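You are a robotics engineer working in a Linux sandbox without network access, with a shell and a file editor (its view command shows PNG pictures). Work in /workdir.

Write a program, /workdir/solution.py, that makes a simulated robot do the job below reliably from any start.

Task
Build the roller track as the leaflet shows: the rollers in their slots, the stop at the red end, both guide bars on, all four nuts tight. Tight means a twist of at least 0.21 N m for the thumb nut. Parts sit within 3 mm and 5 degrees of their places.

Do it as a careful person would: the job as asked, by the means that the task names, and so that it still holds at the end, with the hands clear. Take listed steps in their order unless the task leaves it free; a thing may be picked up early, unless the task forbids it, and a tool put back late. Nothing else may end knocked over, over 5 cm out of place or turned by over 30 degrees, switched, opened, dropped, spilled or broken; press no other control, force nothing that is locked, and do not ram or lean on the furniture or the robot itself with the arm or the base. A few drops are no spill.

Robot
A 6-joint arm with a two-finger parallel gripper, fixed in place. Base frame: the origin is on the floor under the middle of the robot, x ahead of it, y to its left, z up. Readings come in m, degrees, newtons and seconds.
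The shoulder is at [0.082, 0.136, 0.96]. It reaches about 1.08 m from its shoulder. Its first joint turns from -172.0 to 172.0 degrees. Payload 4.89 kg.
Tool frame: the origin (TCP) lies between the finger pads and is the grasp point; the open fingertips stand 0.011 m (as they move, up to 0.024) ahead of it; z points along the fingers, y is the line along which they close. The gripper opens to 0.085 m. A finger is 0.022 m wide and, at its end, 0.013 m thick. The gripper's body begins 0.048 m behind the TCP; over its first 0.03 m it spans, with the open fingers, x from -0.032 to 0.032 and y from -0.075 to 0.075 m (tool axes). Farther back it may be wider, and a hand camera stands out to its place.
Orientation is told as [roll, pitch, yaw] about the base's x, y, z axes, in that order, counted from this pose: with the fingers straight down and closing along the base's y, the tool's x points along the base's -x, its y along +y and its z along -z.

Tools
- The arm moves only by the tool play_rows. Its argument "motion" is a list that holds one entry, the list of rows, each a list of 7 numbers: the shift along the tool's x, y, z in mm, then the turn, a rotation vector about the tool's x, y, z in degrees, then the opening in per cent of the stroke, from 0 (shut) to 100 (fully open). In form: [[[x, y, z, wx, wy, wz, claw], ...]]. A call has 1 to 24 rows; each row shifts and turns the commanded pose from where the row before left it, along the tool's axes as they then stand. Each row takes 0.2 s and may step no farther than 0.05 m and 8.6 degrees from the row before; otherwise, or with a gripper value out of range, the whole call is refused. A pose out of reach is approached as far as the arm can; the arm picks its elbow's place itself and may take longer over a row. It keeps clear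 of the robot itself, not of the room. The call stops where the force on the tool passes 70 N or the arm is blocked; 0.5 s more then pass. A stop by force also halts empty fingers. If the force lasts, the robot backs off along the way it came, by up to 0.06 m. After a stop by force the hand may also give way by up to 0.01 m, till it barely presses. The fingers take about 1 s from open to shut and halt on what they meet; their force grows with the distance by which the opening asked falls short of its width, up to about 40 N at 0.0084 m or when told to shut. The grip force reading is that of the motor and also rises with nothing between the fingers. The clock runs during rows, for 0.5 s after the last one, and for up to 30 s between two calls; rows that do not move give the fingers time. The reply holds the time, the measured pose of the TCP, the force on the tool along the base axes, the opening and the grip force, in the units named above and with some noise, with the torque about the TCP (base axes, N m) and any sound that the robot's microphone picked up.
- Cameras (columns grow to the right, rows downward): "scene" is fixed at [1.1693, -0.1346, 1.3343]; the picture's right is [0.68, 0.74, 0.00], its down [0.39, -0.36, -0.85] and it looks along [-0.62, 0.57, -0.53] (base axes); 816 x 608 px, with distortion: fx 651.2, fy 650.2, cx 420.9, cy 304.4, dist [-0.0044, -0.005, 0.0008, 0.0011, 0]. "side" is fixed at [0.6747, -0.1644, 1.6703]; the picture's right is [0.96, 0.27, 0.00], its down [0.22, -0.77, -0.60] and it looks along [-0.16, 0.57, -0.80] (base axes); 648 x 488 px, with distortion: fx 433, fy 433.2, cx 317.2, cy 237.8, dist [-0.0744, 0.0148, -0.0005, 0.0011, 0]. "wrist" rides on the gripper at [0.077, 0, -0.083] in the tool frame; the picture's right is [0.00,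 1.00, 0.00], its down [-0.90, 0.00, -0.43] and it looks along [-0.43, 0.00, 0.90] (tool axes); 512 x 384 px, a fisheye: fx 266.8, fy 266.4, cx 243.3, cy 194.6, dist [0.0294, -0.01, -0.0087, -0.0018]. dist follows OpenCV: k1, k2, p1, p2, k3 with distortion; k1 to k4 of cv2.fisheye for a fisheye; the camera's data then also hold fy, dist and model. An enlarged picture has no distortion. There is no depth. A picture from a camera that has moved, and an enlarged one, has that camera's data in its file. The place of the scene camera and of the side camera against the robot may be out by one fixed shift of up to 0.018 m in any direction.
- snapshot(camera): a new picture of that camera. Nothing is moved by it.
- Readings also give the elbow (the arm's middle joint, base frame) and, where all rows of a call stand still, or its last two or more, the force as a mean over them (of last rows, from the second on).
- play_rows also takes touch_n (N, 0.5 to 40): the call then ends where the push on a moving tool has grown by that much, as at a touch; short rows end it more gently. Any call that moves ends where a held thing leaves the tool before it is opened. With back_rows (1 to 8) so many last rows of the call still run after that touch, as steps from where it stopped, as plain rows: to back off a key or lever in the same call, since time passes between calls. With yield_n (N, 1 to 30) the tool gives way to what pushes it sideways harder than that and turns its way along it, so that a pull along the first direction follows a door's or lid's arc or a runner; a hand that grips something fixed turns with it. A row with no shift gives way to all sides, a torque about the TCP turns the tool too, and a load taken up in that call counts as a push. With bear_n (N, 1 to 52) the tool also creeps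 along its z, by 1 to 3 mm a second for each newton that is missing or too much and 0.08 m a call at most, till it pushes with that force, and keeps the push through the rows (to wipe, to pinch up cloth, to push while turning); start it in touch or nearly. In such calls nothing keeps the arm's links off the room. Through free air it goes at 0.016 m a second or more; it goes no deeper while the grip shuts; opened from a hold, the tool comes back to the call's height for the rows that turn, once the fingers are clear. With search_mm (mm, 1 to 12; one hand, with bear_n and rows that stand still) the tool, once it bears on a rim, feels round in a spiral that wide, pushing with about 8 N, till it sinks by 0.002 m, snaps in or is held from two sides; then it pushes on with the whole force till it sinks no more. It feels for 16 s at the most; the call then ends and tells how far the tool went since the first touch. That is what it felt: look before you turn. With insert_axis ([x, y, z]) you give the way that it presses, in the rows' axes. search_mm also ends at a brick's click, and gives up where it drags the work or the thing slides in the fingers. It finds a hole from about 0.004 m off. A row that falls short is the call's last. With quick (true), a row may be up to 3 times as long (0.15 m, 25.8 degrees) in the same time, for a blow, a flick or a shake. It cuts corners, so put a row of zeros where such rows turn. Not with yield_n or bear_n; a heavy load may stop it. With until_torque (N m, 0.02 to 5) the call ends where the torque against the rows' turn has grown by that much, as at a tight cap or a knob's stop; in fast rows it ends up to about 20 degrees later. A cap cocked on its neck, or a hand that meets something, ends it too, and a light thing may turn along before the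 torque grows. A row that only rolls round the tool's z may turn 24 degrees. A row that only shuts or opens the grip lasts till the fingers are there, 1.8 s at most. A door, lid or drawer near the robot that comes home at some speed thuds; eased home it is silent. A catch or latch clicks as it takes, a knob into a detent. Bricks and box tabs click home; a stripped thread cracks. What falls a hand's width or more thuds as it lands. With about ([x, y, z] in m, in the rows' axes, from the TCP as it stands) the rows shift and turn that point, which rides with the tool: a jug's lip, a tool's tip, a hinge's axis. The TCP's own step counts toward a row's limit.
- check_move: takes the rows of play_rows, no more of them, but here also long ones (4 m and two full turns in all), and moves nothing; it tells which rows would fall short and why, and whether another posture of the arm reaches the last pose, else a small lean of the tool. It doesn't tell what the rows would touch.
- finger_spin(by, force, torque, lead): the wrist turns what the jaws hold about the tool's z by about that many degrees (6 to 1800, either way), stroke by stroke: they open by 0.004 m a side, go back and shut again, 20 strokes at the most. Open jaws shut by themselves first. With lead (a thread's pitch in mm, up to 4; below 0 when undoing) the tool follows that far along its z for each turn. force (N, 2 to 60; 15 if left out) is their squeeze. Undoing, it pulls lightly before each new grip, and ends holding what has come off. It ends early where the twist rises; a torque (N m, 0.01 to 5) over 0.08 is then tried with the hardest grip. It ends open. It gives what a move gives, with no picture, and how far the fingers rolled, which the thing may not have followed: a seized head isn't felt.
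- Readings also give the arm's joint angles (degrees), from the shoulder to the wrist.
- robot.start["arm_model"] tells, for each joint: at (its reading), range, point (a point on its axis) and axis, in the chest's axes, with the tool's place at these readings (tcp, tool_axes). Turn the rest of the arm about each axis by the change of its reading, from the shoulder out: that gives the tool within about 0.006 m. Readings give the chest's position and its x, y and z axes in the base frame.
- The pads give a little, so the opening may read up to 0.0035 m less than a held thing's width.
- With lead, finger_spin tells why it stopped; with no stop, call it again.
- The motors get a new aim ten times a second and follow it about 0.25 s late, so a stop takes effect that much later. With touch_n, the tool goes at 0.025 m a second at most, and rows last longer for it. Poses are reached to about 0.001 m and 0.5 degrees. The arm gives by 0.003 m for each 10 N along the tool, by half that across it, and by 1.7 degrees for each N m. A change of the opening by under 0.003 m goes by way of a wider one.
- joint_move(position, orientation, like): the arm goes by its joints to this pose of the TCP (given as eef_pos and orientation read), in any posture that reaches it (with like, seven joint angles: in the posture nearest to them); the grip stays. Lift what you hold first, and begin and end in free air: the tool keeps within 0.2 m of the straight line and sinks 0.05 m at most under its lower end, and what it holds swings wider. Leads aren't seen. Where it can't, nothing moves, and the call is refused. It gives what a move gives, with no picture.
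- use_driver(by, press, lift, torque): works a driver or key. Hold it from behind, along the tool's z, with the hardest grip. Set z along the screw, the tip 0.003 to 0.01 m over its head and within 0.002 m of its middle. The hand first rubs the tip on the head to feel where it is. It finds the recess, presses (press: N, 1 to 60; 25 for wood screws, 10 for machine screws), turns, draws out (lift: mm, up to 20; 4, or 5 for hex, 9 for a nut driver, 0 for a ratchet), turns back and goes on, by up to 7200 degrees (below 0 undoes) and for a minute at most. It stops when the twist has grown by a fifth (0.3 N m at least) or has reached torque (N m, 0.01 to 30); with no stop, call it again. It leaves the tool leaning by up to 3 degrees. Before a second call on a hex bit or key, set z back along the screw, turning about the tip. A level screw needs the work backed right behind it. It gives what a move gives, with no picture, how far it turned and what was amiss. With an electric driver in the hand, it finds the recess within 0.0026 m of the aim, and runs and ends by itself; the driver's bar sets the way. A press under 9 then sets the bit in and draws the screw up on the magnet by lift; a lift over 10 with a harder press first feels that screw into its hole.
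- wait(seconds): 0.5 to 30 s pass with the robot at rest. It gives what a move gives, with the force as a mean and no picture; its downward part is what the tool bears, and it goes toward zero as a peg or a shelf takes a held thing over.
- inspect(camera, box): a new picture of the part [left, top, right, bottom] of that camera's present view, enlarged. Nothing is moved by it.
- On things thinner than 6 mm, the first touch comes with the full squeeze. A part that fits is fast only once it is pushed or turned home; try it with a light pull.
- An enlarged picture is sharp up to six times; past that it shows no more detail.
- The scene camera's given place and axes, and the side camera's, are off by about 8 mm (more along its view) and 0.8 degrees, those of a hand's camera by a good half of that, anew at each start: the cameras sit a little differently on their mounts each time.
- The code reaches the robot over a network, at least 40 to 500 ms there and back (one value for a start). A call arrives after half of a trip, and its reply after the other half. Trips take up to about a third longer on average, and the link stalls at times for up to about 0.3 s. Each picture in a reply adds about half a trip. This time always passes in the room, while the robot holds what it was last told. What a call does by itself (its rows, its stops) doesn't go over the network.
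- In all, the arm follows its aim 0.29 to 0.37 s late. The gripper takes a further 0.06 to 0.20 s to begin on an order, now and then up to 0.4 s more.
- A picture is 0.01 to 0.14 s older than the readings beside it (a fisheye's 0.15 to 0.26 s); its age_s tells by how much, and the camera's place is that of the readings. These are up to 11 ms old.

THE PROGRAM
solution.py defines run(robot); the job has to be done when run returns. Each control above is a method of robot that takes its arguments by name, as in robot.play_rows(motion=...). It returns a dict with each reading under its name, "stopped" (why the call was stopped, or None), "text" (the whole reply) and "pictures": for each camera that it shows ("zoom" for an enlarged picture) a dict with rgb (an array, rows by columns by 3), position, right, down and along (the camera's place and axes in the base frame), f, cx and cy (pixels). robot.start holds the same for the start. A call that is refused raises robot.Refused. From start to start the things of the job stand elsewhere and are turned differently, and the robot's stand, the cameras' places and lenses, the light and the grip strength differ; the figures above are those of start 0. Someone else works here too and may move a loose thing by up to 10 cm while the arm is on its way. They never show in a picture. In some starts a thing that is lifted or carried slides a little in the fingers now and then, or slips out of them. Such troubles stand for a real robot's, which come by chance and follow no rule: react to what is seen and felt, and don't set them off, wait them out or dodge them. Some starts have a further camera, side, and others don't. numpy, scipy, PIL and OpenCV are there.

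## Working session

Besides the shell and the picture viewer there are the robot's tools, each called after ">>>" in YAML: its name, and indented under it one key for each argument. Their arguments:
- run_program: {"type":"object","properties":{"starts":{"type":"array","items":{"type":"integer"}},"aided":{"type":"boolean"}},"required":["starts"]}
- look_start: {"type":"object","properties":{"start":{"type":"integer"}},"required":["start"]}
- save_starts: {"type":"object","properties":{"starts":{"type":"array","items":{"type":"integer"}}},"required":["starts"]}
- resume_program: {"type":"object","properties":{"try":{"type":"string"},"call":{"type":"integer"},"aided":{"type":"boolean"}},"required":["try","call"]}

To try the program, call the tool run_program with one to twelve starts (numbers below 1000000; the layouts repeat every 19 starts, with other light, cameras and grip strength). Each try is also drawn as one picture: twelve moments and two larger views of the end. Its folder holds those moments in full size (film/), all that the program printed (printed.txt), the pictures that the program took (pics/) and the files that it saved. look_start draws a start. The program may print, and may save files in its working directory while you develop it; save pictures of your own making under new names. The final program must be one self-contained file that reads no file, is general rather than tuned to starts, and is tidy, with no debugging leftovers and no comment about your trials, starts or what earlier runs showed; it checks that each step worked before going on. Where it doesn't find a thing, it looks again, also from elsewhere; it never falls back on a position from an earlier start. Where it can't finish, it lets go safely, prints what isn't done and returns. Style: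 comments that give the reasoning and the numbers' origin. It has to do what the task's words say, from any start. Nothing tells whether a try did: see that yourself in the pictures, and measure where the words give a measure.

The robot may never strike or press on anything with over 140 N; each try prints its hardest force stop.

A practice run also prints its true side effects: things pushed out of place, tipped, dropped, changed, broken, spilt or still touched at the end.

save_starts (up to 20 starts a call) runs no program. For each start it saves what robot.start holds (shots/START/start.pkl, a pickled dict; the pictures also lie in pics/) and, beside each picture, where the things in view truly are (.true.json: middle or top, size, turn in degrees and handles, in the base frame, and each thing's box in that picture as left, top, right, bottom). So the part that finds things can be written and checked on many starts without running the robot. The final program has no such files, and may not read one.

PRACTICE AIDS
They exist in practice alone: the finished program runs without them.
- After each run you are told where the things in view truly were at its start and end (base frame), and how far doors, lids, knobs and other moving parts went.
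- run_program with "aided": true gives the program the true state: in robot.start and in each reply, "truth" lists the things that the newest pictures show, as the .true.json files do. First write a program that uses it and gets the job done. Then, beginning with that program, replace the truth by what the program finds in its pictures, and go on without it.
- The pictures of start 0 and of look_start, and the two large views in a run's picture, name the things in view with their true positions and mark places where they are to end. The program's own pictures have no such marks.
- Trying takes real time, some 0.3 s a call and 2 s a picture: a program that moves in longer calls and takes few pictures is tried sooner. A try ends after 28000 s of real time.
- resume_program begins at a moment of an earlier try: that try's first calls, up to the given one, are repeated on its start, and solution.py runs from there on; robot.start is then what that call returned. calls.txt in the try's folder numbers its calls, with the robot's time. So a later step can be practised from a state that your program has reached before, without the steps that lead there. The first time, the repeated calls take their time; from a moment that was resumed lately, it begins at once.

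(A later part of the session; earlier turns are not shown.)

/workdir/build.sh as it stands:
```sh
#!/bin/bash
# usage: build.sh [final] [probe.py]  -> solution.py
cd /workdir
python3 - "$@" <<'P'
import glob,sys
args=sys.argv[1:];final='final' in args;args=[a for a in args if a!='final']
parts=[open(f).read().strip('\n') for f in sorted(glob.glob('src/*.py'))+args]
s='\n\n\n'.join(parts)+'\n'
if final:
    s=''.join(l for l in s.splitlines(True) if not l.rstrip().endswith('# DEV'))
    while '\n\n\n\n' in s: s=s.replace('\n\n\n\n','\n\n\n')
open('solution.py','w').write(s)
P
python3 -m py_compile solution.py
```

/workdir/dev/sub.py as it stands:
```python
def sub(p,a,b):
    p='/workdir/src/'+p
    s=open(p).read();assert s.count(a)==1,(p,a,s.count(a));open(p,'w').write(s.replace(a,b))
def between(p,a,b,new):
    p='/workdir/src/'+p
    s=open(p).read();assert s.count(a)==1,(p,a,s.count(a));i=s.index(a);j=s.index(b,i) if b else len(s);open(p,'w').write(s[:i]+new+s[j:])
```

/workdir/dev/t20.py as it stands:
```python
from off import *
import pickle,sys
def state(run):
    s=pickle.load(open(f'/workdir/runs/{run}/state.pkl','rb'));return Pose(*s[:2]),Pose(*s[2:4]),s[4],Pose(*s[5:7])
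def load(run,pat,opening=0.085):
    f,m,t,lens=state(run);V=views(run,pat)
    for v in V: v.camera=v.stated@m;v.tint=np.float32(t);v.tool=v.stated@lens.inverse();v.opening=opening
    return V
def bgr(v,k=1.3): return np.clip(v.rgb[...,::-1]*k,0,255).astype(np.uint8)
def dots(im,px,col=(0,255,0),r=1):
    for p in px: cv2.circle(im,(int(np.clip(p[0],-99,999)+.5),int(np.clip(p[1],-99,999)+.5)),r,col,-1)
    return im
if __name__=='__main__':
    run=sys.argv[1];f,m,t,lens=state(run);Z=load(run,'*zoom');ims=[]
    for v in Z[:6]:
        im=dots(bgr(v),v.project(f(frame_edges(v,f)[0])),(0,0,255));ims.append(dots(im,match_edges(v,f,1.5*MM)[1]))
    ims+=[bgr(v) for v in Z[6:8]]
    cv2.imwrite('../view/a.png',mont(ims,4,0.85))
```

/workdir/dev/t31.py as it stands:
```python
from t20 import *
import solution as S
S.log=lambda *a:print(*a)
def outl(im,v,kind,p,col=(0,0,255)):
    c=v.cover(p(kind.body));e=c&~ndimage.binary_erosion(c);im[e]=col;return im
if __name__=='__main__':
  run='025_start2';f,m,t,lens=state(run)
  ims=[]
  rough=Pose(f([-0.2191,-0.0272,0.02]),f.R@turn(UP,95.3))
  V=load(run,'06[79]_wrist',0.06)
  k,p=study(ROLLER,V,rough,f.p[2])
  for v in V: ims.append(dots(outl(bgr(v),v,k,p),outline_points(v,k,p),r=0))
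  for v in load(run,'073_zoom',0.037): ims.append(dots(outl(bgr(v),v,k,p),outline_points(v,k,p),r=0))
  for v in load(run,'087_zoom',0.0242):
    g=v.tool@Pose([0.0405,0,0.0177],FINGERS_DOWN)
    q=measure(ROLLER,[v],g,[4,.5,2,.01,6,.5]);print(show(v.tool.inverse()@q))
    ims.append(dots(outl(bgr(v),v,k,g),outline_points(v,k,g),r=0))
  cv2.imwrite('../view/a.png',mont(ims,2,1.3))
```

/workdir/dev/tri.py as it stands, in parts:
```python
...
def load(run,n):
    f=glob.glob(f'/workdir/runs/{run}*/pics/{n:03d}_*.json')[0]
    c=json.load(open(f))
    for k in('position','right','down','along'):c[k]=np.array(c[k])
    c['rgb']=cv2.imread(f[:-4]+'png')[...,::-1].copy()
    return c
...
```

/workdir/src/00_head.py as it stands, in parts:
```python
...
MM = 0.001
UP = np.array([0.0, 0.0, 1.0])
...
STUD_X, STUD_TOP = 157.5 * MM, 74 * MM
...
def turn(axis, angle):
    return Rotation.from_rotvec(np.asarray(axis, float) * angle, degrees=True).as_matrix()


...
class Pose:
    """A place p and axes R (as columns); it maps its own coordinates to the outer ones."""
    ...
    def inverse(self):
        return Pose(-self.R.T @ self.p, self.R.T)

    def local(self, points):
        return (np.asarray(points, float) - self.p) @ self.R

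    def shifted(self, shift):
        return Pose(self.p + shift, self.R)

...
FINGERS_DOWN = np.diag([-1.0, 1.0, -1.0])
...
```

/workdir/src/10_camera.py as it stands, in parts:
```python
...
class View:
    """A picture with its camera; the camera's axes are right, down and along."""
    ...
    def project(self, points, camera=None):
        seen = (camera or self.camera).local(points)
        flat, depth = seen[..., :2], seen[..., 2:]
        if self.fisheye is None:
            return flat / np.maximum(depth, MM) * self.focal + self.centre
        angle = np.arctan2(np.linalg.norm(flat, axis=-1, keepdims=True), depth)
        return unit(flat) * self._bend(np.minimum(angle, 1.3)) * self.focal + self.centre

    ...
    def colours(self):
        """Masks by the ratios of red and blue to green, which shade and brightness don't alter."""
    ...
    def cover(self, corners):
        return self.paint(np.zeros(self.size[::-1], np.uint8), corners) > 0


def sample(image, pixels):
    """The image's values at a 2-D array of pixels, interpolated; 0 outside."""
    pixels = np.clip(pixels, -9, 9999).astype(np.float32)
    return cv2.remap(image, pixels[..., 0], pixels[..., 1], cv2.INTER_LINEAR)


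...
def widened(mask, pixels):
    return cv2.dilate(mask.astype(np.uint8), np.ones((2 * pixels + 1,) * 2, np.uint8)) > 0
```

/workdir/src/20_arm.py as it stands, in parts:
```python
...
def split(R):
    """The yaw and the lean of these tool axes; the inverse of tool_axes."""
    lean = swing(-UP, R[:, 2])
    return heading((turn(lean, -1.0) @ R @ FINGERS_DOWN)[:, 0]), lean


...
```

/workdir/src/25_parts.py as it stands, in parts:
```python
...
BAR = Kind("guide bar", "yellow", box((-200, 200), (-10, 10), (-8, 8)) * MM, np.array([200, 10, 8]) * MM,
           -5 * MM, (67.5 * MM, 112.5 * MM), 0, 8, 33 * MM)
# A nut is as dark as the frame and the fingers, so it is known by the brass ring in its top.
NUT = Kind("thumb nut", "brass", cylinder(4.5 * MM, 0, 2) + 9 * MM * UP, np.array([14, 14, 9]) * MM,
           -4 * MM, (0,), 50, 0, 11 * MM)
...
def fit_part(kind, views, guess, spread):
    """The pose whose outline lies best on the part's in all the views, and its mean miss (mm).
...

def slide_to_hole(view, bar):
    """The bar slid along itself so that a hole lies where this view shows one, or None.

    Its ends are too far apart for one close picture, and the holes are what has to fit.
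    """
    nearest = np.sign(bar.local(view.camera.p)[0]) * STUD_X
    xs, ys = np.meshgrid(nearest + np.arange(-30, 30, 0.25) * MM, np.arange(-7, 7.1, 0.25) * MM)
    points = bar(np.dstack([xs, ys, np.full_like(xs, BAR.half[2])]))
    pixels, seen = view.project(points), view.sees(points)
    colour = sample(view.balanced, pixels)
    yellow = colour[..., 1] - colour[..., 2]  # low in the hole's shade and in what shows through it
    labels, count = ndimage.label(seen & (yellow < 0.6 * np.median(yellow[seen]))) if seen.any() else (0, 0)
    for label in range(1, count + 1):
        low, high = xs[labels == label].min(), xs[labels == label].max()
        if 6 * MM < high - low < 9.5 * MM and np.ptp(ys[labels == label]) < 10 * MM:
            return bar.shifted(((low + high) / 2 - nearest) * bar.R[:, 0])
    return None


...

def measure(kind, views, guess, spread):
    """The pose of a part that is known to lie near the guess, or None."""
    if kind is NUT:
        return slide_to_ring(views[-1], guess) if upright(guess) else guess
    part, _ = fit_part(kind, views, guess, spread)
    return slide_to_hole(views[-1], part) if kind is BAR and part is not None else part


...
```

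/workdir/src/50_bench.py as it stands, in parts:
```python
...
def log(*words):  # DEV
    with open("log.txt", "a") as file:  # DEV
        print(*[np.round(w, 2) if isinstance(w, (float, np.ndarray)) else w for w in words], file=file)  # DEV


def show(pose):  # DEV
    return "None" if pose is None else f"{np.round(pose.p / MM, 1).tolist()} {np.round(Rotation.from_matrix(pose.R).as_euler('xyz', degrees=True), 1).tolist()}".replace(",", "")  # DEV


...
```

View /workdir/view/a.png

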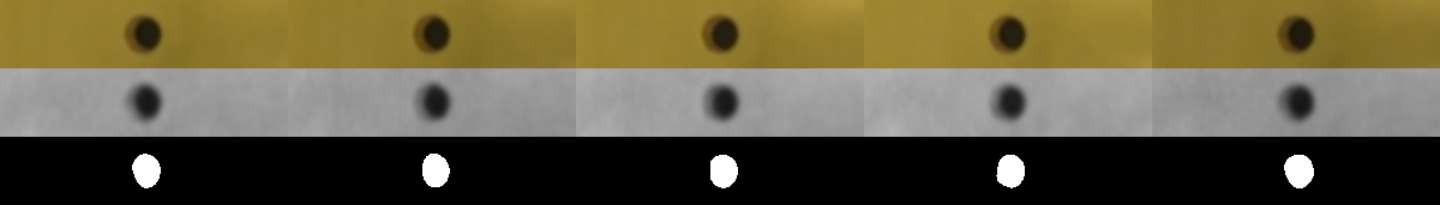

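```bash
cd /workdir/dev && ls ../runs/035_start30/pics | head -8; cat > t43.py <<'P'
from t31 import *
S.log=lambda *a:None
out=[]
for d in sorted(glob.glob('../runs/03[25]_*'))+sorted(glob.glob('../runs/02[89]_*')):
    run=d.split('/')[-1]
    try: Z=load(run,'*zoom',0.02)
    except Exception as e: print(run,e);continue
    for v in Z[9:]:
        y=v.colours['yellow']
        if y.mean()<0.03: continue
        for gx in (0.0675,):
          for dz,op in ((0,0.0195),(0.055,0.032)):
            v2=View(pic(f'../runs/{run}/pics/{v.name}.json'),v.tint);v2.camera,v2.tool,v2.opening=v.camera,v.tool,op
            g=v.tool@Pose([gx,0,0.0184+dz],FINGERS_DOWN)
            c=v2.cover(g(BAR.body))&~v2.hidden
            iou=(c&v2.colours['yellow']).sum()/max(1,(v2.colours['yellow']&widened(c,14)|c).sum())
            if iou>0.8:
                part,mis=fit_part(BAR,[v2],g,[4,.5,2,.5,6,.5])
                if part is None: continue
                out.append((run,v.name,op,part.p,part.R))
                print(run,v.name,dz,round(iou,2),show(v.tool.inverse()@part),round(mis,2))
pickle.dump(out,open('bars.pkl','wb'))
P
time python3 t43.py | tail -100 | awk '{print}' | cut -c1-110 | head -40
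```

```text
000_scene.json
000_scene.png
000_side.json
000_side.png
000_wrist.json
000_wrist.png
002_wrist.json
002_wrist.png
032_start15 387_zoom 0.055 0.92 [64.3 0.7 72.5] [179.9 0.7 179.8] 0.14
032_start15 415_zoom 0.055 0.9 [64.5 -0.5 72.3] [-179.9 0.9 179.8] 0.21
032_start15 437_zoom 0.055 0.9 [64.2 0.6 73.4] [179.9 -0.4 180.0] 0.34
032_start21 383_zoom 0.055 0.91 [64.8 -0.9 71.7] [-179.9 0.9 -180.0] 0.11
032_start21 407_zoom 0.055 0.83 [65.0 0.9 74.3] [179.9 2.4 179.9] 0.34
032_start21 433_zoom 0.055 0.89 [64.4 0.3 73.4] [180.0 1.4 179.9] 0.2
032_start21 455_zoom 0.055 0.84 [64.7 -1.1 72.5] [-179.9 2.1 179.9] 0.22
032_start24 362_zoom 0.055 0.85 [64.5 0.2 72.2] [180.0 1.1 179.8] 0.21
032_start24 383_zoom 0.055 0.83 [64.5 -0.2 74.0] [-180.0 2.2 -180.0] 0.33
032_start24 403_zoom 0.055 0.87 [64.4 -0.7 72.4] [-179.9 0.6 179.7] 0.21
032_start24 422_zoom 0.055 0.83 [64.6 -0.1 73.7] [-180.0 1.3 179.8] 0.33
032_start26 375_zoom 0.055 0.82 [64.3 -0.9 73.5] [-179.9 1.2 -179.8] 0.29
032_start26 398_zoom 0.055 0.84 [64.2 -0.7 74.1] [-179.9 2.5 -179.9] 0.33
032_start6 399_zoom 0 0.91 [67.6 -0.1 18.5] [-180.0 0.6 -180.0] 0.23
035_start18 372_zoom 0.055 0.86 [64.7 0.7 73.0] [179.9 1.1 179.7] 0.24
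035_start18 393_zoom 0.055 0.83 [64.4 -0.8 73.5] [-179.9 1.8 179.9] 0.33
035_start21 376_zoom 0.055 0.83 [64.5 0.9 72.8] [179.9 1.1 180.0] 0.25
035_start21 399_zoom 0.055 0.87 [64.6 -0.1 74.9] [-180.0 3.4 179.9] 0.38
035_start21 425_zoom 0.055 0.87 [64.1 -1.3 73.1] [-179.8 1.1 -180.0] 0.23
035_start21 457_zoom 0.055 0.85 [65.5 -0.6 75.5] [-179.9 5.4 179.8] 0.36
035_start27 364_zoom 0.055 0.94 [64.3 0.0 72.9] [-180.0 0.8 -179.8] 0.16
035_start27 383_zoom 0.055 0.86 [63.9 -0.7 74.7] [-179.9 1.3 179.9] 0.42
035_start27 393_zoom 0.055 0.94 [64.0 -0.0 73.1] [180.0 0.8 179.7] 0.18
035_start27 418_zoom 0.055 0.9 [64.2 0.1 74.8] [180.0 1.2 -179.9] 0.34
035_start30 471_zoom 0.055 0.85 [64.3 -0.0 73.8] [180.0 2.1 179.8] 0.31
035_start30 488_zoom 0.055 0.9 [64.3 0.1 72.2] [180.0 1.2 179.8] 0.2
035_start30 496_zoom 0.055 0.84 [64.0 -1.5 72.1] [-179.8 1.2 179.8] 0.21
035_start30 505_zoom 0.055 0.81 [64.9 1.1 72.3] [179.9 1.2 179.8] 0.21
035_start30 513_zoom 0.055 0.92 [64.5 -0.4 72.4] [-180.0 0.8 179.8] 0.21
035_start30 536_zoom 0.055 0.83 [64.2 0.7 74.9] [179.9 2.0 179.9] 0.45
035_start33 390_zoom 0 0.88 [67.4 -0.4 18.5] [-180.0 0.5 179.7] 0.05
035_start36 387_zoom 0.055 0.89 [64.4 -0.3 72.6] [-180.0 1.3 -179.8] 0.24
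035_start36 407_zoom 0.055 0.87 [64.0 0.2 74.1] [180.0 1.9 -179.6] 0.36
035_start36 416_zoom 0.055 0.84 [64.9 0.8 72.8] [179.9 1.1 179.8] 0.21
035_start39 418_zoom 0.055 0.83 [64.1 -0.6 73.6] [-179.9 1.1 179.8] 0.33
035_start39 439_zoom 0.055 0.89 [64.1 0.3 73.9] [180.0 1.4 179.9] 0.35
035_start39 447_zoom 0.055 0.83 [65.0 1.3 73.3] [179.8 0.9 179.6] 0.29
035_start39 470_zoom 0.055 0.81 [63.3 -1.0 75.1] [-179.9 1.8 179.0] 0.47
035_start48 345_zoom 0.055 0.94 [64.3 -0.4 72.8] [-180.0 0.8 179.9] 0.15
035_start48 365_zoom 0.055 0.87 [64.2 1.0 74.3] [179.9 1.8 180.0] 0.33
real	1m37.961s
user	1m32.947s
sys	0m2.120s
```

```bash
cd /workdir/dev && sed -i 's/for gx in (0.0675,):/for gx in (-0.0675,):/' t43.py && time python3 t43.py > /tmp/o.txt; wc -l /tmp/o.txt; cat > t44.py <<'P'
from t31 import *
S.log=lambda *a:None
B=pickle.load(open('bars.pkl','rb'));P=[]
for run,name,op,p,R in B:
    view=load(run,name,op)[0];bar=Pose(p,R)
    nearest = np.sign(bar.local(view.camera.p)[0]) * STUD_X
    xs, ys = np.meshgrid(nearest + np.arange(-10, 10, 0.2) * MM, np.arange(-7, 7.1, 0.2) * MM)
    points = bar(np.dstack([xs, ys, np.full_like(xs, BAR.half[2])]))
    c=sample(view.balanced,view.project(points));c=c/np.median(c[...,0])*170
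    im=np.clip(c[...,::-1],0,255).astype(np.uint8).copy()
    h=slide_to_hole(view,bar)
    if h is not None:
        d=bar.local(h.p)[0]/MM
        for s in (-4,4): cv2.line(im,(int(round((10+d+s)*5)),0),(int(round((10+d+s)*5)),12),(255,0,0))
    cv2.putText(im,'H' if op<0.03 else 'n',(1,68),0,0.35,(0,0,255))
    P.append(im)
while len(P)%12: P.append(P[0]*0)
cv2.imwrite('../view/a.png',cv2.resize(np.vstack([np.hstack(P[i:i+12]) for i in range(0,len(P),12)]),None,fx=1.25,fy=1.25))
P
python3 t44.py
```

```text
72 /tmp/o.txt
real	1m23.187s
user	1m21.641s
sys	0m1.416s
```

View /workdir/view/a.png

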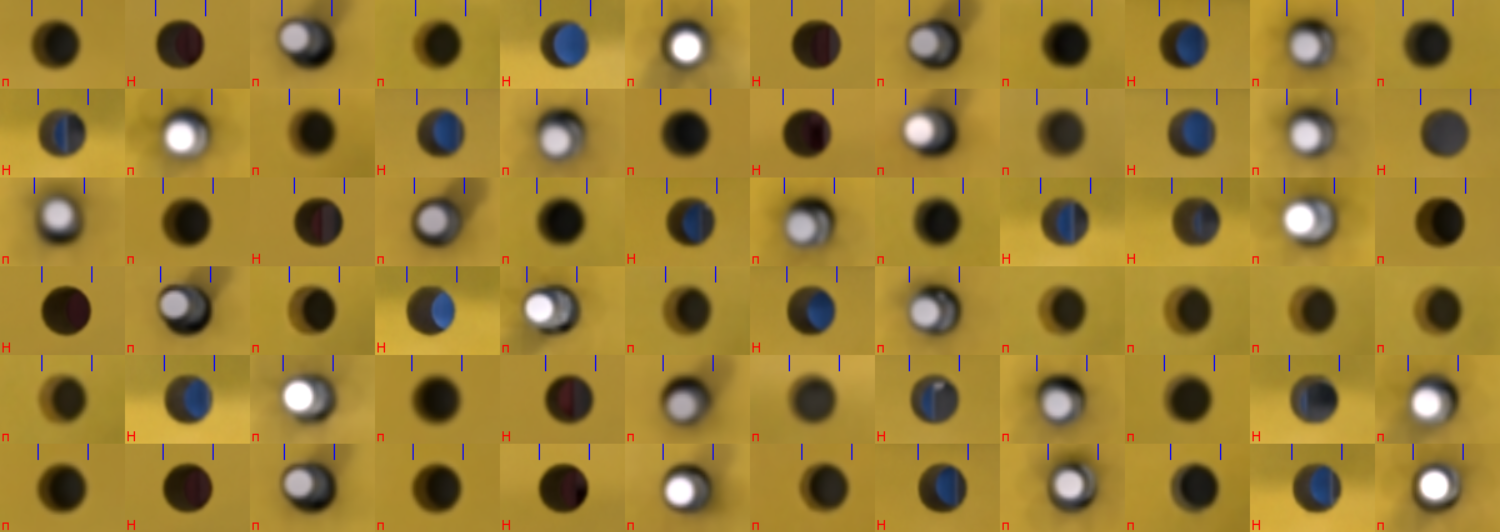

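```bash
cd /workdir && python3 - <<'P'
import glob,re
for d in sorted(glob.glob('runs/03[25]_*')):
    L=open(d+'/log.txt').read().split('\n');on=False
    for l in L:
        if l.startswith('locate'): on='guide bar' in l
        if on and l.split(' ')[0] in('lifted','in','seat','search','MISHAP'):
            l=re.sub(r' +',' ',l).replace('[ ','[')
            print(d[5:] if l.startswith('lifted') else '     ',l[:105] if not l.startswith('lifted') else l[:60])
P
```

```text
032_start15 lifted [-68.0 0.0 18.7] [180.0 0.1 180.0] 19.9 20.7 [-0.14 0
      in hand [-66.2 0.2 19.0] [180.0 -0.0 179.8] 19.9
      seat [0. -0.4 -0.11] [1.2 0. 0.3] [0.14 0.19 -0.04] touched
032_start15 lifted [-68.2 -0.0 18.2] [180.0 -0.2 180.0] 20.0 21.0 [-0.2 
      in hand [-67.2 0.0 20.7] [180.0 -2.5 180.0] 20.0
      seat [0.27 0.1 28.99] [-0.1 -0.3 -1.4] [0.03 0.02 -0.02] touched
      search [0.41 -0.18 1.09] [2.7 -3.8 0.5] None
032_start18 lifted [-67.1 0.0 17.6] [-180.0 0.1 -180.0] 20.0 35.1 [-0.34
      in hand [-67.9 0.3 17.3] [180.0 0.2 179.8] 20.0
      seat [-0.96 -0.26 0.08] [0.4 0. 0.8] [0.01 0.01 0. ] touched
032_start18 lifted [-112.0 -0.0 22.2] [-180.0 0.1 -180.0] 20.8 34.8 [-0.
      in hand [-113.2 0.5 22.7] [179.9 0.8 179.9] 20.8
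      seat [-1.02 1.2 25.97] [-0.3 0. -0.6] [-0.04 -0.03 0.03] touched
      search [-0.1 -0.28 0.17] [-0.3 -0.6 0.3] None
032_start21 lifted [-67.2 -0.0 18.7] [-180.0 0.1 -180.0] 19.8 31.6 [-0.1
      in hand [-66.9 -0.1 18.0] [-180.0 0.5 179.9] 19.8
      seat [-0.74 -0.06 0.39] [0.3 0.6 -0.3] [-0.01 0.01 0.02] touched
032_start21 lifted [-67.6 0.0 18.4] [-180.0 -0.1 -180.0] 20.1 31.4 [-0.1
      in hand [-67.2 0.1 18.0] [180.0 0.1 179.8] 20.1
      seat [-0.78 0.11 0.31] [-1. 0. 2.3] [0.03 -0.01 0.01] None
032_start24 lifted [-67.1 -0.0 17.9] [-180.0 0.5 -180.0] 20.0 23.8 [-0.3
      in hand [-67.4 -0.2 17.3] [-180.0 0.6 -179.9] 20.0
      seat [0.07 0.24 0.01] [-0.7 -0.6 0.9] [0.17 0.22 0.04] touched
032_start24 lifted [-67.2 0.0 18.3] [180.0 -0.1 180.0] 20.0 23.6 [-0.23 
      in hand [-66.4 0.2 18.2] [180.0 -0.2 179.8] 20.0
      seat [-0.68 0.54 0.41] [-0.5 -0.4 -1.1] [-0.03 -0.01 0.01] touched
032_start26 lifted [-67.6 -0.0 18.1] [-180.0 0.2 -180.0] 20.1 37.9 [-0.3
      in hand [-67.8 -0.2 17.7] [-180.0 0.5 -179.8] 20.1
      seat [0.04 -0.44 0.11] [0.1 0.6 -0.4] [0.04 0.03 0.04] touched
032_start26 lifted [-112.9 -0.0 17.0] [180.0 0.4 180.0] 20.0 38.1 [0.32 
      in hand [-112.8 -0.1 16.7] [-180.0 0.6 -179.9] 20.0
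      seat [-0.22 -0.83 0.2 ] [-0.5 0.5 0.2] [-0.07 -0.15 0.09] touched
032_start6 lifted [-67.9 0.0 18.5] [-180.0 -0.1 -180.0] 20.0 36.2 [0.08
      in hand [-68.3 -0.1 17.9] [-180.0 0.4 -180.0] 20.0
      seat [0.27 -0.02 0.18] [-0.5 0.6 2.1] [-0.22 -0.19 -0.04] touched
032_start6 lifted [-113.5 -0.0 19.1] [-180.0 -0.2 -180.0] 20.1 35.5 [0.
      in hand [-113.9 -0.2 18.7] [-180.0 0.4 -179.9] 20.1
      seat [0.12 0.53 0.16] [-0.2 -0.7 2.2] [-0.09 0.01 -0.01] None
035_start18 lifted [-67.6 -0.0 18.0] [-180.0 0.1 -180.0] 20.0 34.9 [-0.0
      in hand [-68.4 -0.2 17.7] [-180.0 0.2 -179.9] 20.0
      seat [0.52 0.17 0.16] [0.7 -0.1 -0.3] [-0.14 -0.19 0. ] touched
035_start18 lifted [-112.6 -0.0 21.7] [-180.0 0.1 -180.0] 20.8 35.0 [-0.
      in hand [-113.8 0.3 22.2] [179.9 0.8 -180.0] 20.8
      seat [-0.7 0.38 29.43] [0.3 -0.4 -0.3] [-0.03 -0.06 0.03] touched
      search [-0.63 0.31 29.43] [-1.1 0.4 0.7] stopped in row 3: the force on the tool changed by as much as wa
      in hand [-113.7 0.4 22.7] [179.9 0.7 180.0] 20.8
      seat [0.76 -0.69 28.11] [-0.5 -0.3 -0.8] [-0.12 -0.1 -0.02] touched
      search [0.13 0.94 6.91] [-0.5 -0.7 0.2] stopped in row 10: the force on the tool changed by as much as wa
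      in hand [-114.2 -0.4 17.9] [-180.0 4.1 -179.8] 20.4
      seat [0.36 0.71 26.89] [0.2 -0.3 -1.1] [-0.12 -0.12 0.01] touched
      search [0.36 0. 26.69] [0.4 0.2 -0.1] stopped in row 4: the force on the tool changed by as much as was a
      in hand [-113.7 -0.1 16.5] [179.9 4.0 -180.0] 20.4
      seat [-0.41 0.43 28.26] [-0.5 -0.6 0.1] [-0.14 -0.09 0. ] touched
      search [-0.69 0.29 28.16] [-0.3 0.6 -0.2] stopped in row 4: the force on the tool changed by as much as w
      MISHAP it does not go into its place [109.6 91.6 137.9] [180.0 -4.0 -0.3] 20.4 797.8
035_start21 lifted [-68.0 -0.0 17.9] [180.0 0.5 180.0] 20.0 31.7 [0.09 -
      in hand [-67.8 -0.2 17.3] [-180.0 0.9 179.9] 20.0
      seat [0.16 -0.12 24.35] [-0.2 0.2 -1.9] [0.08 0.11 0.01] touched
      search [0.23 -0.04 1.85] [0.5 -0.1 1.6] None
035_start21 lifted [-67.9 0.0 17.5] [-180.0 0.4 -180.0] 20.0 32.0 [-0.29
      in hand [-67.5 0.2 17.1] [180.0 0.6 179.6] 20.0
      seat [0.21 0.14 19.33] [0.6 -0.8 -1. ] [-0.05 -0.08 0.03] touched
      search [-0.63 -0.14 10.83] [-0.3 0.1 0. ] stopped in row 7: the force on the tool changed by as much as w
      in hand [-67.2 -0.0 13.9] [-180.0 4.4 179.9] 20.0
      seat [-0.49 0.87 -1.37] [-0.6 -1.7 1.1] [0.28 0.28 0.07] None
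035_start27 lifted [-67.8 0.0 18.9] [-180.0 -0.1 -180.0] 19.8 41.9 [-0.0
      in hand [-68.0 0.2 18.9] [180.0 0.0 179.8] 19.8
      seat [-0.1 -0.31 -0.21] [0.3 0.4 0.1] [-0.01 -0.02 0.08] touched
035_start27 lifted [-66.7 -0.0 18.8] [180.0 -0.1 180.0] 19.9 41.9 [-0.34
      in hand [-65.9 -0.2 18.9] [-180.0 0.1 -179.9] 19.9
      seat [0.43 0.14 -0.25] [0. 0.6 -0.3] [0. -0.01 0.04] touched
035_start30 lifted [-67.5 0.0 18.3] [180.0 0.3 180.0] 19.5 20.6 [0.09 -0
      in hand [-66.9 0.2 17.9] [180.0 0.5 179.7] 19.5
      seat [-0.05 -0.39 0.18] [-0.7 0.7 0.9] [-0.02 0.02 -0.03] touched
035_start30 lifted [-67.7 -0.0 18.7] [-180.0 0.0 -180.0] 20.1 20.8 [0.12
      in hand [-67.3 0.2 18.4] [180.0 0.3 179.8] 20.1
      seat [0.7 0.6 1.51] [0.3 0.3 0.3] [0.04 0.03 0.01] touched
035_start33 lifted [-67.3 0.0 18.9] [180.0 0.2 180.0] 20.1 28.4 [0.13 -0
      in hand [-68.4 0.3 18.2] [180.0 0.3 179.7] 20.1
      seat [-0.1 0.87 0.29] [-0.1 -0.5 -0.2] [0.16 0.2 0.06] touched
035_start33 lifted [-112.7 -0.0 22.0] [180.0 0.0 180.0] 20.5 28.9 [-0.32
      in hand [-112.1 -0.4 24.6] [-180.0 -2.3 -179.9] 20.5
      seat [-0.5 -0.02 2.12] [0.7 -0.8 -1. ] [-0.01 0.05 0.01] touched
035_start36 lifted [-67.4 -0.0 18.8] [-180.0 0.1 -180.0] 19.8 40.7 [0.23
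      in hand [-66.9 -0.3 18.2] [-180.0 0.3 -179.9] 19.8
      seat [-0.76 -0.73 -0.02] [0.1 0.1 0.8] [0.02 0.01 0.09] touched
035_start36 lifted [-68.2 0.0 19.3] [180.0 0.1 180.0] 20.0 40.9 [-0.09 -
      in hand [-67.6 0.1 19.1] [180.0 0.3 179.7] 20.0
      seat [0.06 0.54 0.08] [1.1 0.9 0.7] [0. -0.04 0.16] touched
035_start39 lifted [-67.8 0.0 18.4] [180.0 0.2 0.0] 19.9 27.0 [-0.26 0.1
      in hand [-67.5 0.1 18.2] [-180.0 0.1 -0.1] 19.9
      seat [-0.98 -0.13 18.12] [0.1 -0.7 -2.2] [-0.15 -0.1 0. ] touched
      search [-0.34 -0.48 0.22] [0.3 0. 1. ] None
035_start39 lifted [-67.8 0.0 17.8] [180.0 0.0 180.0] 19.8 26.9 [-0.2 -0
      in hand [-67.6 0.1 17.5] [180.0 0.2 179.8] 19.8
      seat [1.04 -1.63 27.45] [0.5 2.4 -1.9] [0.09 0.01 0.14] touched
      search [0.55 0.7 2.95] [-3.6 -2.4 3.3] None
035_start48 lifted [-67.8 0.0 17.3] [180.0 0.5 180.0] 20.1 27.4 [0.04 -0
      in hand [-68.0 0.2 17.2] [180.0 0.7 179.9] 20.1
      seat [0.5 0.17 28.15] [2.6 -2.6 -1.3] [0.06 0.06 -0.05] touched
      search [0.29 1.09 0.95] [2.9 -3.3 1.2] None
035_start48 lifted [-67.2 -0.0 17.9] [180.0 0.1 180.0] 19.8 27.7 [-0.28 
      in hand [-67.7 0.2 18.0] [180.0 0.3 179.9] 19.8
      seat [0.31 -0.08 11.9 ] [0.4 -1.3 -1.1] [0.11 0.09 0.04] touched
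      search [0.31 0.21 1.5 ] [3.1 -2.8 -0.1] None
```

```bash
cd /workdir && python3 - <<'P'
import glob,re,numpy as np
for d in sorted(glob.glob('runs/03[25]_*')):
    L=open(d+'/log.txt').read().split('\n');k=None;o={}
    for l in L:
        if l.startswith('locate'): k=l.split()[1]
        if l.startswith('in hand') and 'None' not in l and k!='thumb':
            v=[float(x) for x in re.findall(r'-?\d+\.\d',l)]
            yaw=(v[5]+90)%180-90
            o.setdefault(k,[]).append('%.1f/%.1f'%(v[1]-v[0]*np.radians(yaw),yaw))
    print(d[5:],' | '.join(k+' '+' '.join(v[:6]) for k,v in o.items()))
P
```

```text
032_start15 roller -0.1/0.1 -0.1/-0.2 -0.1/-0.3 -0.1/-0.1 -0.0/0.1 0.0/0.1 | end -0.1/-0.1 | guide -0.0/-0.2 0.0/0.0
032_start18 roller -0.1/0.0 -0.1/0.0 -0.1/0.1 -0.1/0.0 -0.1/0.1 0.0/0.0 | end -0.1/-0.1 | guide 0.1/-0.2 0.3/-0.1
032_start21 roller -0.2/0.0 -0.2/-0.1 -0.2/-0.3 -0.5/-0.4 -0.1/-0.1 -0.1/0.0 | end -0.1/-0.2 | guide -0.2/-0.1 -0.1/-0.2
032_start24 roller -0.0/-0.1 -0.1/-0.2 -0.1/0.0 -0.1/-0.2 0.0/0.0 -0.0/-0.1 | end -0.0/-0.2 | guide -0.1/0.1 -0.0/-0.2
032_start26 roller 0.1/-0.1 0.0/0.1 0.0/0.2 -0.1/0.0 0.1/0.2 0.1/0.1 | end 0.0/0.0 | guide 0.0/0.2 0.1/0.1
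032_start6 roller -0.1/0.1 -0.1/-0.2 -0.2/0.0 -0.3/-0.2 -0.1/0.1 0.0/0.1 | end -0.1/-0.1 | guide -0.1/0.0 -0.0/0.1
035_start18 roller -0.1/-0.1 -0.1/-0.3 -0.1/-0.3 -0.1/-0.2 -0.1/-0.1 -0.1/-0.2 | end -0.1/-0.1 | guide -0.1/0.1 0.3/0.0 0.4/0.0 -0.0/0.2 -0.1/0.0
035_start21 roller -0.3/1.0 -0.2/0.0 -0.2/-0.3 -0.2/-0.2 -0.2/-0.1 -0.2/-0.1 | end -0.1/0.0 | guide -0.3/-0.1 -0.3/-0.4 -0.1/-0.1
035_start27 roller -0.1/-0.1 -0.1/0.2 -0.1/0.0 0.0/0.0 0.0/0.0 0.0/0.0 | end -0.0/0.0 | guide -0.0/-0.2 -0.1/0.1
035_start30 roller -0.1/0.0 -0.1/-0.1 -0.1/-0.1 -0.1/-0.2 -0.1/0.0 -0.1/0.0 | end 0.0/-0.1 | guide -0.2/-0.3 -0.0/-0.2
035_start33 roller 0.0/0.0 -0.1/-0.2 -0.1/-0.1 -0.2/-0.3 0.0/0.0 -0.0/-0.1 | end -0.1/-0.1 | guide -0.1/-0.3 -0.2/0.1
035_start36 roller -0.3/-0.1 -0.3/-0.1 -0.3/-0.1 -0.3/-0.2 -0.2/-0.1 -0.3/0.0 | end -0.2/-0.1 | guide -0.2/0.1 -0.3/-0.3
035_start39 roller -0.1/-0.1 -0.2/-0.3 -0.2/-0.1 -0.2/-0.1 -0.1/-0.2 -0.1/-0.1 | end -0.1/-0.2 | guide -0.0/-0.1 -0.1/-0.2
035_start48 roller 0.1/-0.1 0.1/-0.1 0.0/-0.2 -0.0/-0.1 0.1/-0.3 0.1/0.0 | end -0.0/0.0 | guide 0.1/-0.1 0.1/-0.1
```

```bash
cd /workdir && python3 - <<'P'
import sys;sys.path.insert(0,'dev')
from sub import *
sub('25_parts.py','(67.5 * MM, 112.5 * MM), 0, 8, 33 * MM)','(67.5 * MM, 112.5 * MM), 0, 0, 33 * MM)')
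between('25_parts.py','def slide_to_hole','def measure(','''def find_rim(view, face, span, radius, marked):
    """Lays a circle on the rim of what is marked, within a span (x, y) of the middle of a face.

    Gives its shift along the face, and how much more is marked just inside it than outside.
    """
    step = 0.15 * MM
    half, play = int((radius + 2 * MM) / step), (np.array(span) / step).astype(int)
    xs, ys = np.meshgrid(*[np.arange(-count, count + 1) * step for count in play + half])
    marks = marked(sample(view.balanced, view.project(face(np.dstack([xs, ys, 0 * xs])))))
    beyond = np.hypot(*np.mgrid[-half:half + 1, -half:half + 1]) * step - radius
    inner, outer = (-1.2 * MM < beyond) & (beyond < 0), (0 <= beyond) & (beyond < 2 * MM)
    pattern = (inner / inner.sum() - outer / outer.sum()).astype(np.float32)
    _, contrast, _, at = cv2.minMaxLoc(cv2.matchTemplate(np.clip(marks, 0, 1), pattern, cv2.TM_CCORR))
    return (np.array(at) - play) * step, contrast


def slide_to_hole(view, bar):
    """The bar slid along itself so that a hole lies where this view shows one, or None.

    Its ends are too far apart for one close picture, and the holes are what has to fit.
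    """
    def paler(colour):  # than the bar's top; so are the hole's wall and what shows through it
        yellow = colour[..., 1] - colour[..., 2]
        return (0.9 - yellow / max(np.median(yellow), 1.0)) / 0.3

    face = bar @ Pose([np.sign(bar.local(view.camera.p)[0]) * STUD_X, 0, BAR.half[2]], np.eye(3))
    shift, contrast = find_rim(view, face, (26 * MM, 1.5 * MM), 4 * MM, paler)
    log("  hole", shift / MM, contrast)  # DEV
    return bar.shifted(shift[0] * bar.R[:, 0]) if contrast > 0.4 else None


def slide_to_ring(view, nut):
    """The nut slid across itself so that its brass ring lies where this view shows it, or None."""
    def brassy(colour):
        return np.log((colour[..., 0] + 6) / (colour[..., 2] + 6)) / 0.4

    # The bore shows more or less of its brass wall, so only the ring's outer rim is matched.
    face = nut @ Pose(NUT.half[2] * UP, np.eye(3))
    shift, contrast = find_rim(view, face, (10 * MM, 10 * MM), 4.5 * MM, brassy)
    nut = Pose(nut([*shift, 0]), nut.R)
    top = view.project(nut(NUT.body * [2, 2, 1]))[None]  # the yellow of a bar is not ringed in grey
    log("ring", contrast, float(sample(view.colours["grey"] * 1.0, top).mean()))  # DEV
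    return nut if contrast > 0.3 and sample(view.colours["grey"] * 1.0, top).mean() > 0.5 else None


''')
P
./build.sh && cd dev && cat > t44.py <<'P'
from t31 import *
last=[]
S.log=lambda *a:last.append(a)
B=pickle.load(open('bars.pkl','rb'));P=[]
for run,name,op,p,R in B:
    view=load(run,name,op)[0];bar=Pose(p,R)
    nearest = np.sign(bar.local(view.camera.p)[0]) * STUD_X
    xs, ys = np.meshgrid(nearest + np.arange(-10, 10, 0.2) * MM, np.arange(-7, 7.1, 0.2) * MM)
    points = bar(np.dstack([xs, ys, np.full_like(xs, BAR.half[2])]))
    c=sample(view.balanced,view.project(points));c=c/np.median(c[...,0])*170
    im=np.clip(c[...,::-1],0,255).astype(np.uint8).copy()
    h=slide_to_hole(view,bar)
    if h is not None:
        d=bar.local(h.p)[0]/MM
        for s in (-4,4): cv2.line(im,(int(round((10+d+s)*5)),0),(int(round((10+d+s)*5)),30),(255,0,0))
    cv2.putText(im,('H' if op<0.03 else 'n')+' %.2f'%last[-1][2],(1,68),0,0.35,(0,0,255))
    P.append(im)
while len(P)%12: P.append(P[0]*0)
cv2.imwrite('../view/a.png',cv2.resize(np.vstack([np.hstack(P[i:i+12]) for i in range(0,len(P),12)]),None,fx=1.25,fy=1.25))
# fisheye views
run='035_start30';f,m,t,lens=state(run)
for w in ('474','483','491'):
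    v=load(run,w+'_wrist',0.06)[0]
    for dx in (0,0.015,0.1,-0.035):
        g=Pose(f([-0.071+dx,0.1698,0.008]),f.R@turn(UP,-1));h=slide_to_hole(v,g);print(w,dx,last[-1],show(h and f.inverse()@h))
P
python3 t44.py
```

```text
474 0 ('  hole', array([ 1.05, -0.15]), 0.793859601020813) [-70.0 169.8 8.0] [0.0 0.0 -1.0]
474 0.015 ('  hole', array([-13.95,  -0.3 ]), 0.751999020576477) [-69.9 170.0 8.0] [0.0 0.0 -1.0]
474 0.1 ('  hole', array([-6.6, -1.5]), 3.5568172851441204e-09) None
474 -0.035 ('  hole', array([-9.45, -1.5 ]), 0.18965187668800354) None
483 0 ('  hole', array([ 1.2 , -0.45]), 0.7780731916427612) [-69.8 169.8 8.0] [0.0 0.0 -1.0]
483 0.015 ('  hole', array([-13.8 ,  -0.75]), 0.7713659405708313) [-69.8 170.0 8.0] [0.0 0.0 -1.0]
483 0.1 ('  hole', array([-1.95, -1.35]), 2.929994469269559e-09) None
483 -0.035 ('  hole', array([-9.45, -1.5 ]), 0.19065415859222412) None
491 0 ('  hole', array([ 1.2, -0.6]), 0.7912880182266235) [-69.8 169.8 8.0] [0.0 0.0 -1.0]
491 0.015 ('  hole', array([-13.8,  -0.9]), 0.7771739363670349) [-69.8 170.0 8.0] [0.0 0.0 -1.0]
491 0.1 ('  hole', array([25.95, -0.45]), 6.504846883359505e-09) None
491 -0.035 ('  hole', array([-9.3,  1.5]), 0.19136863946914673) None
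```

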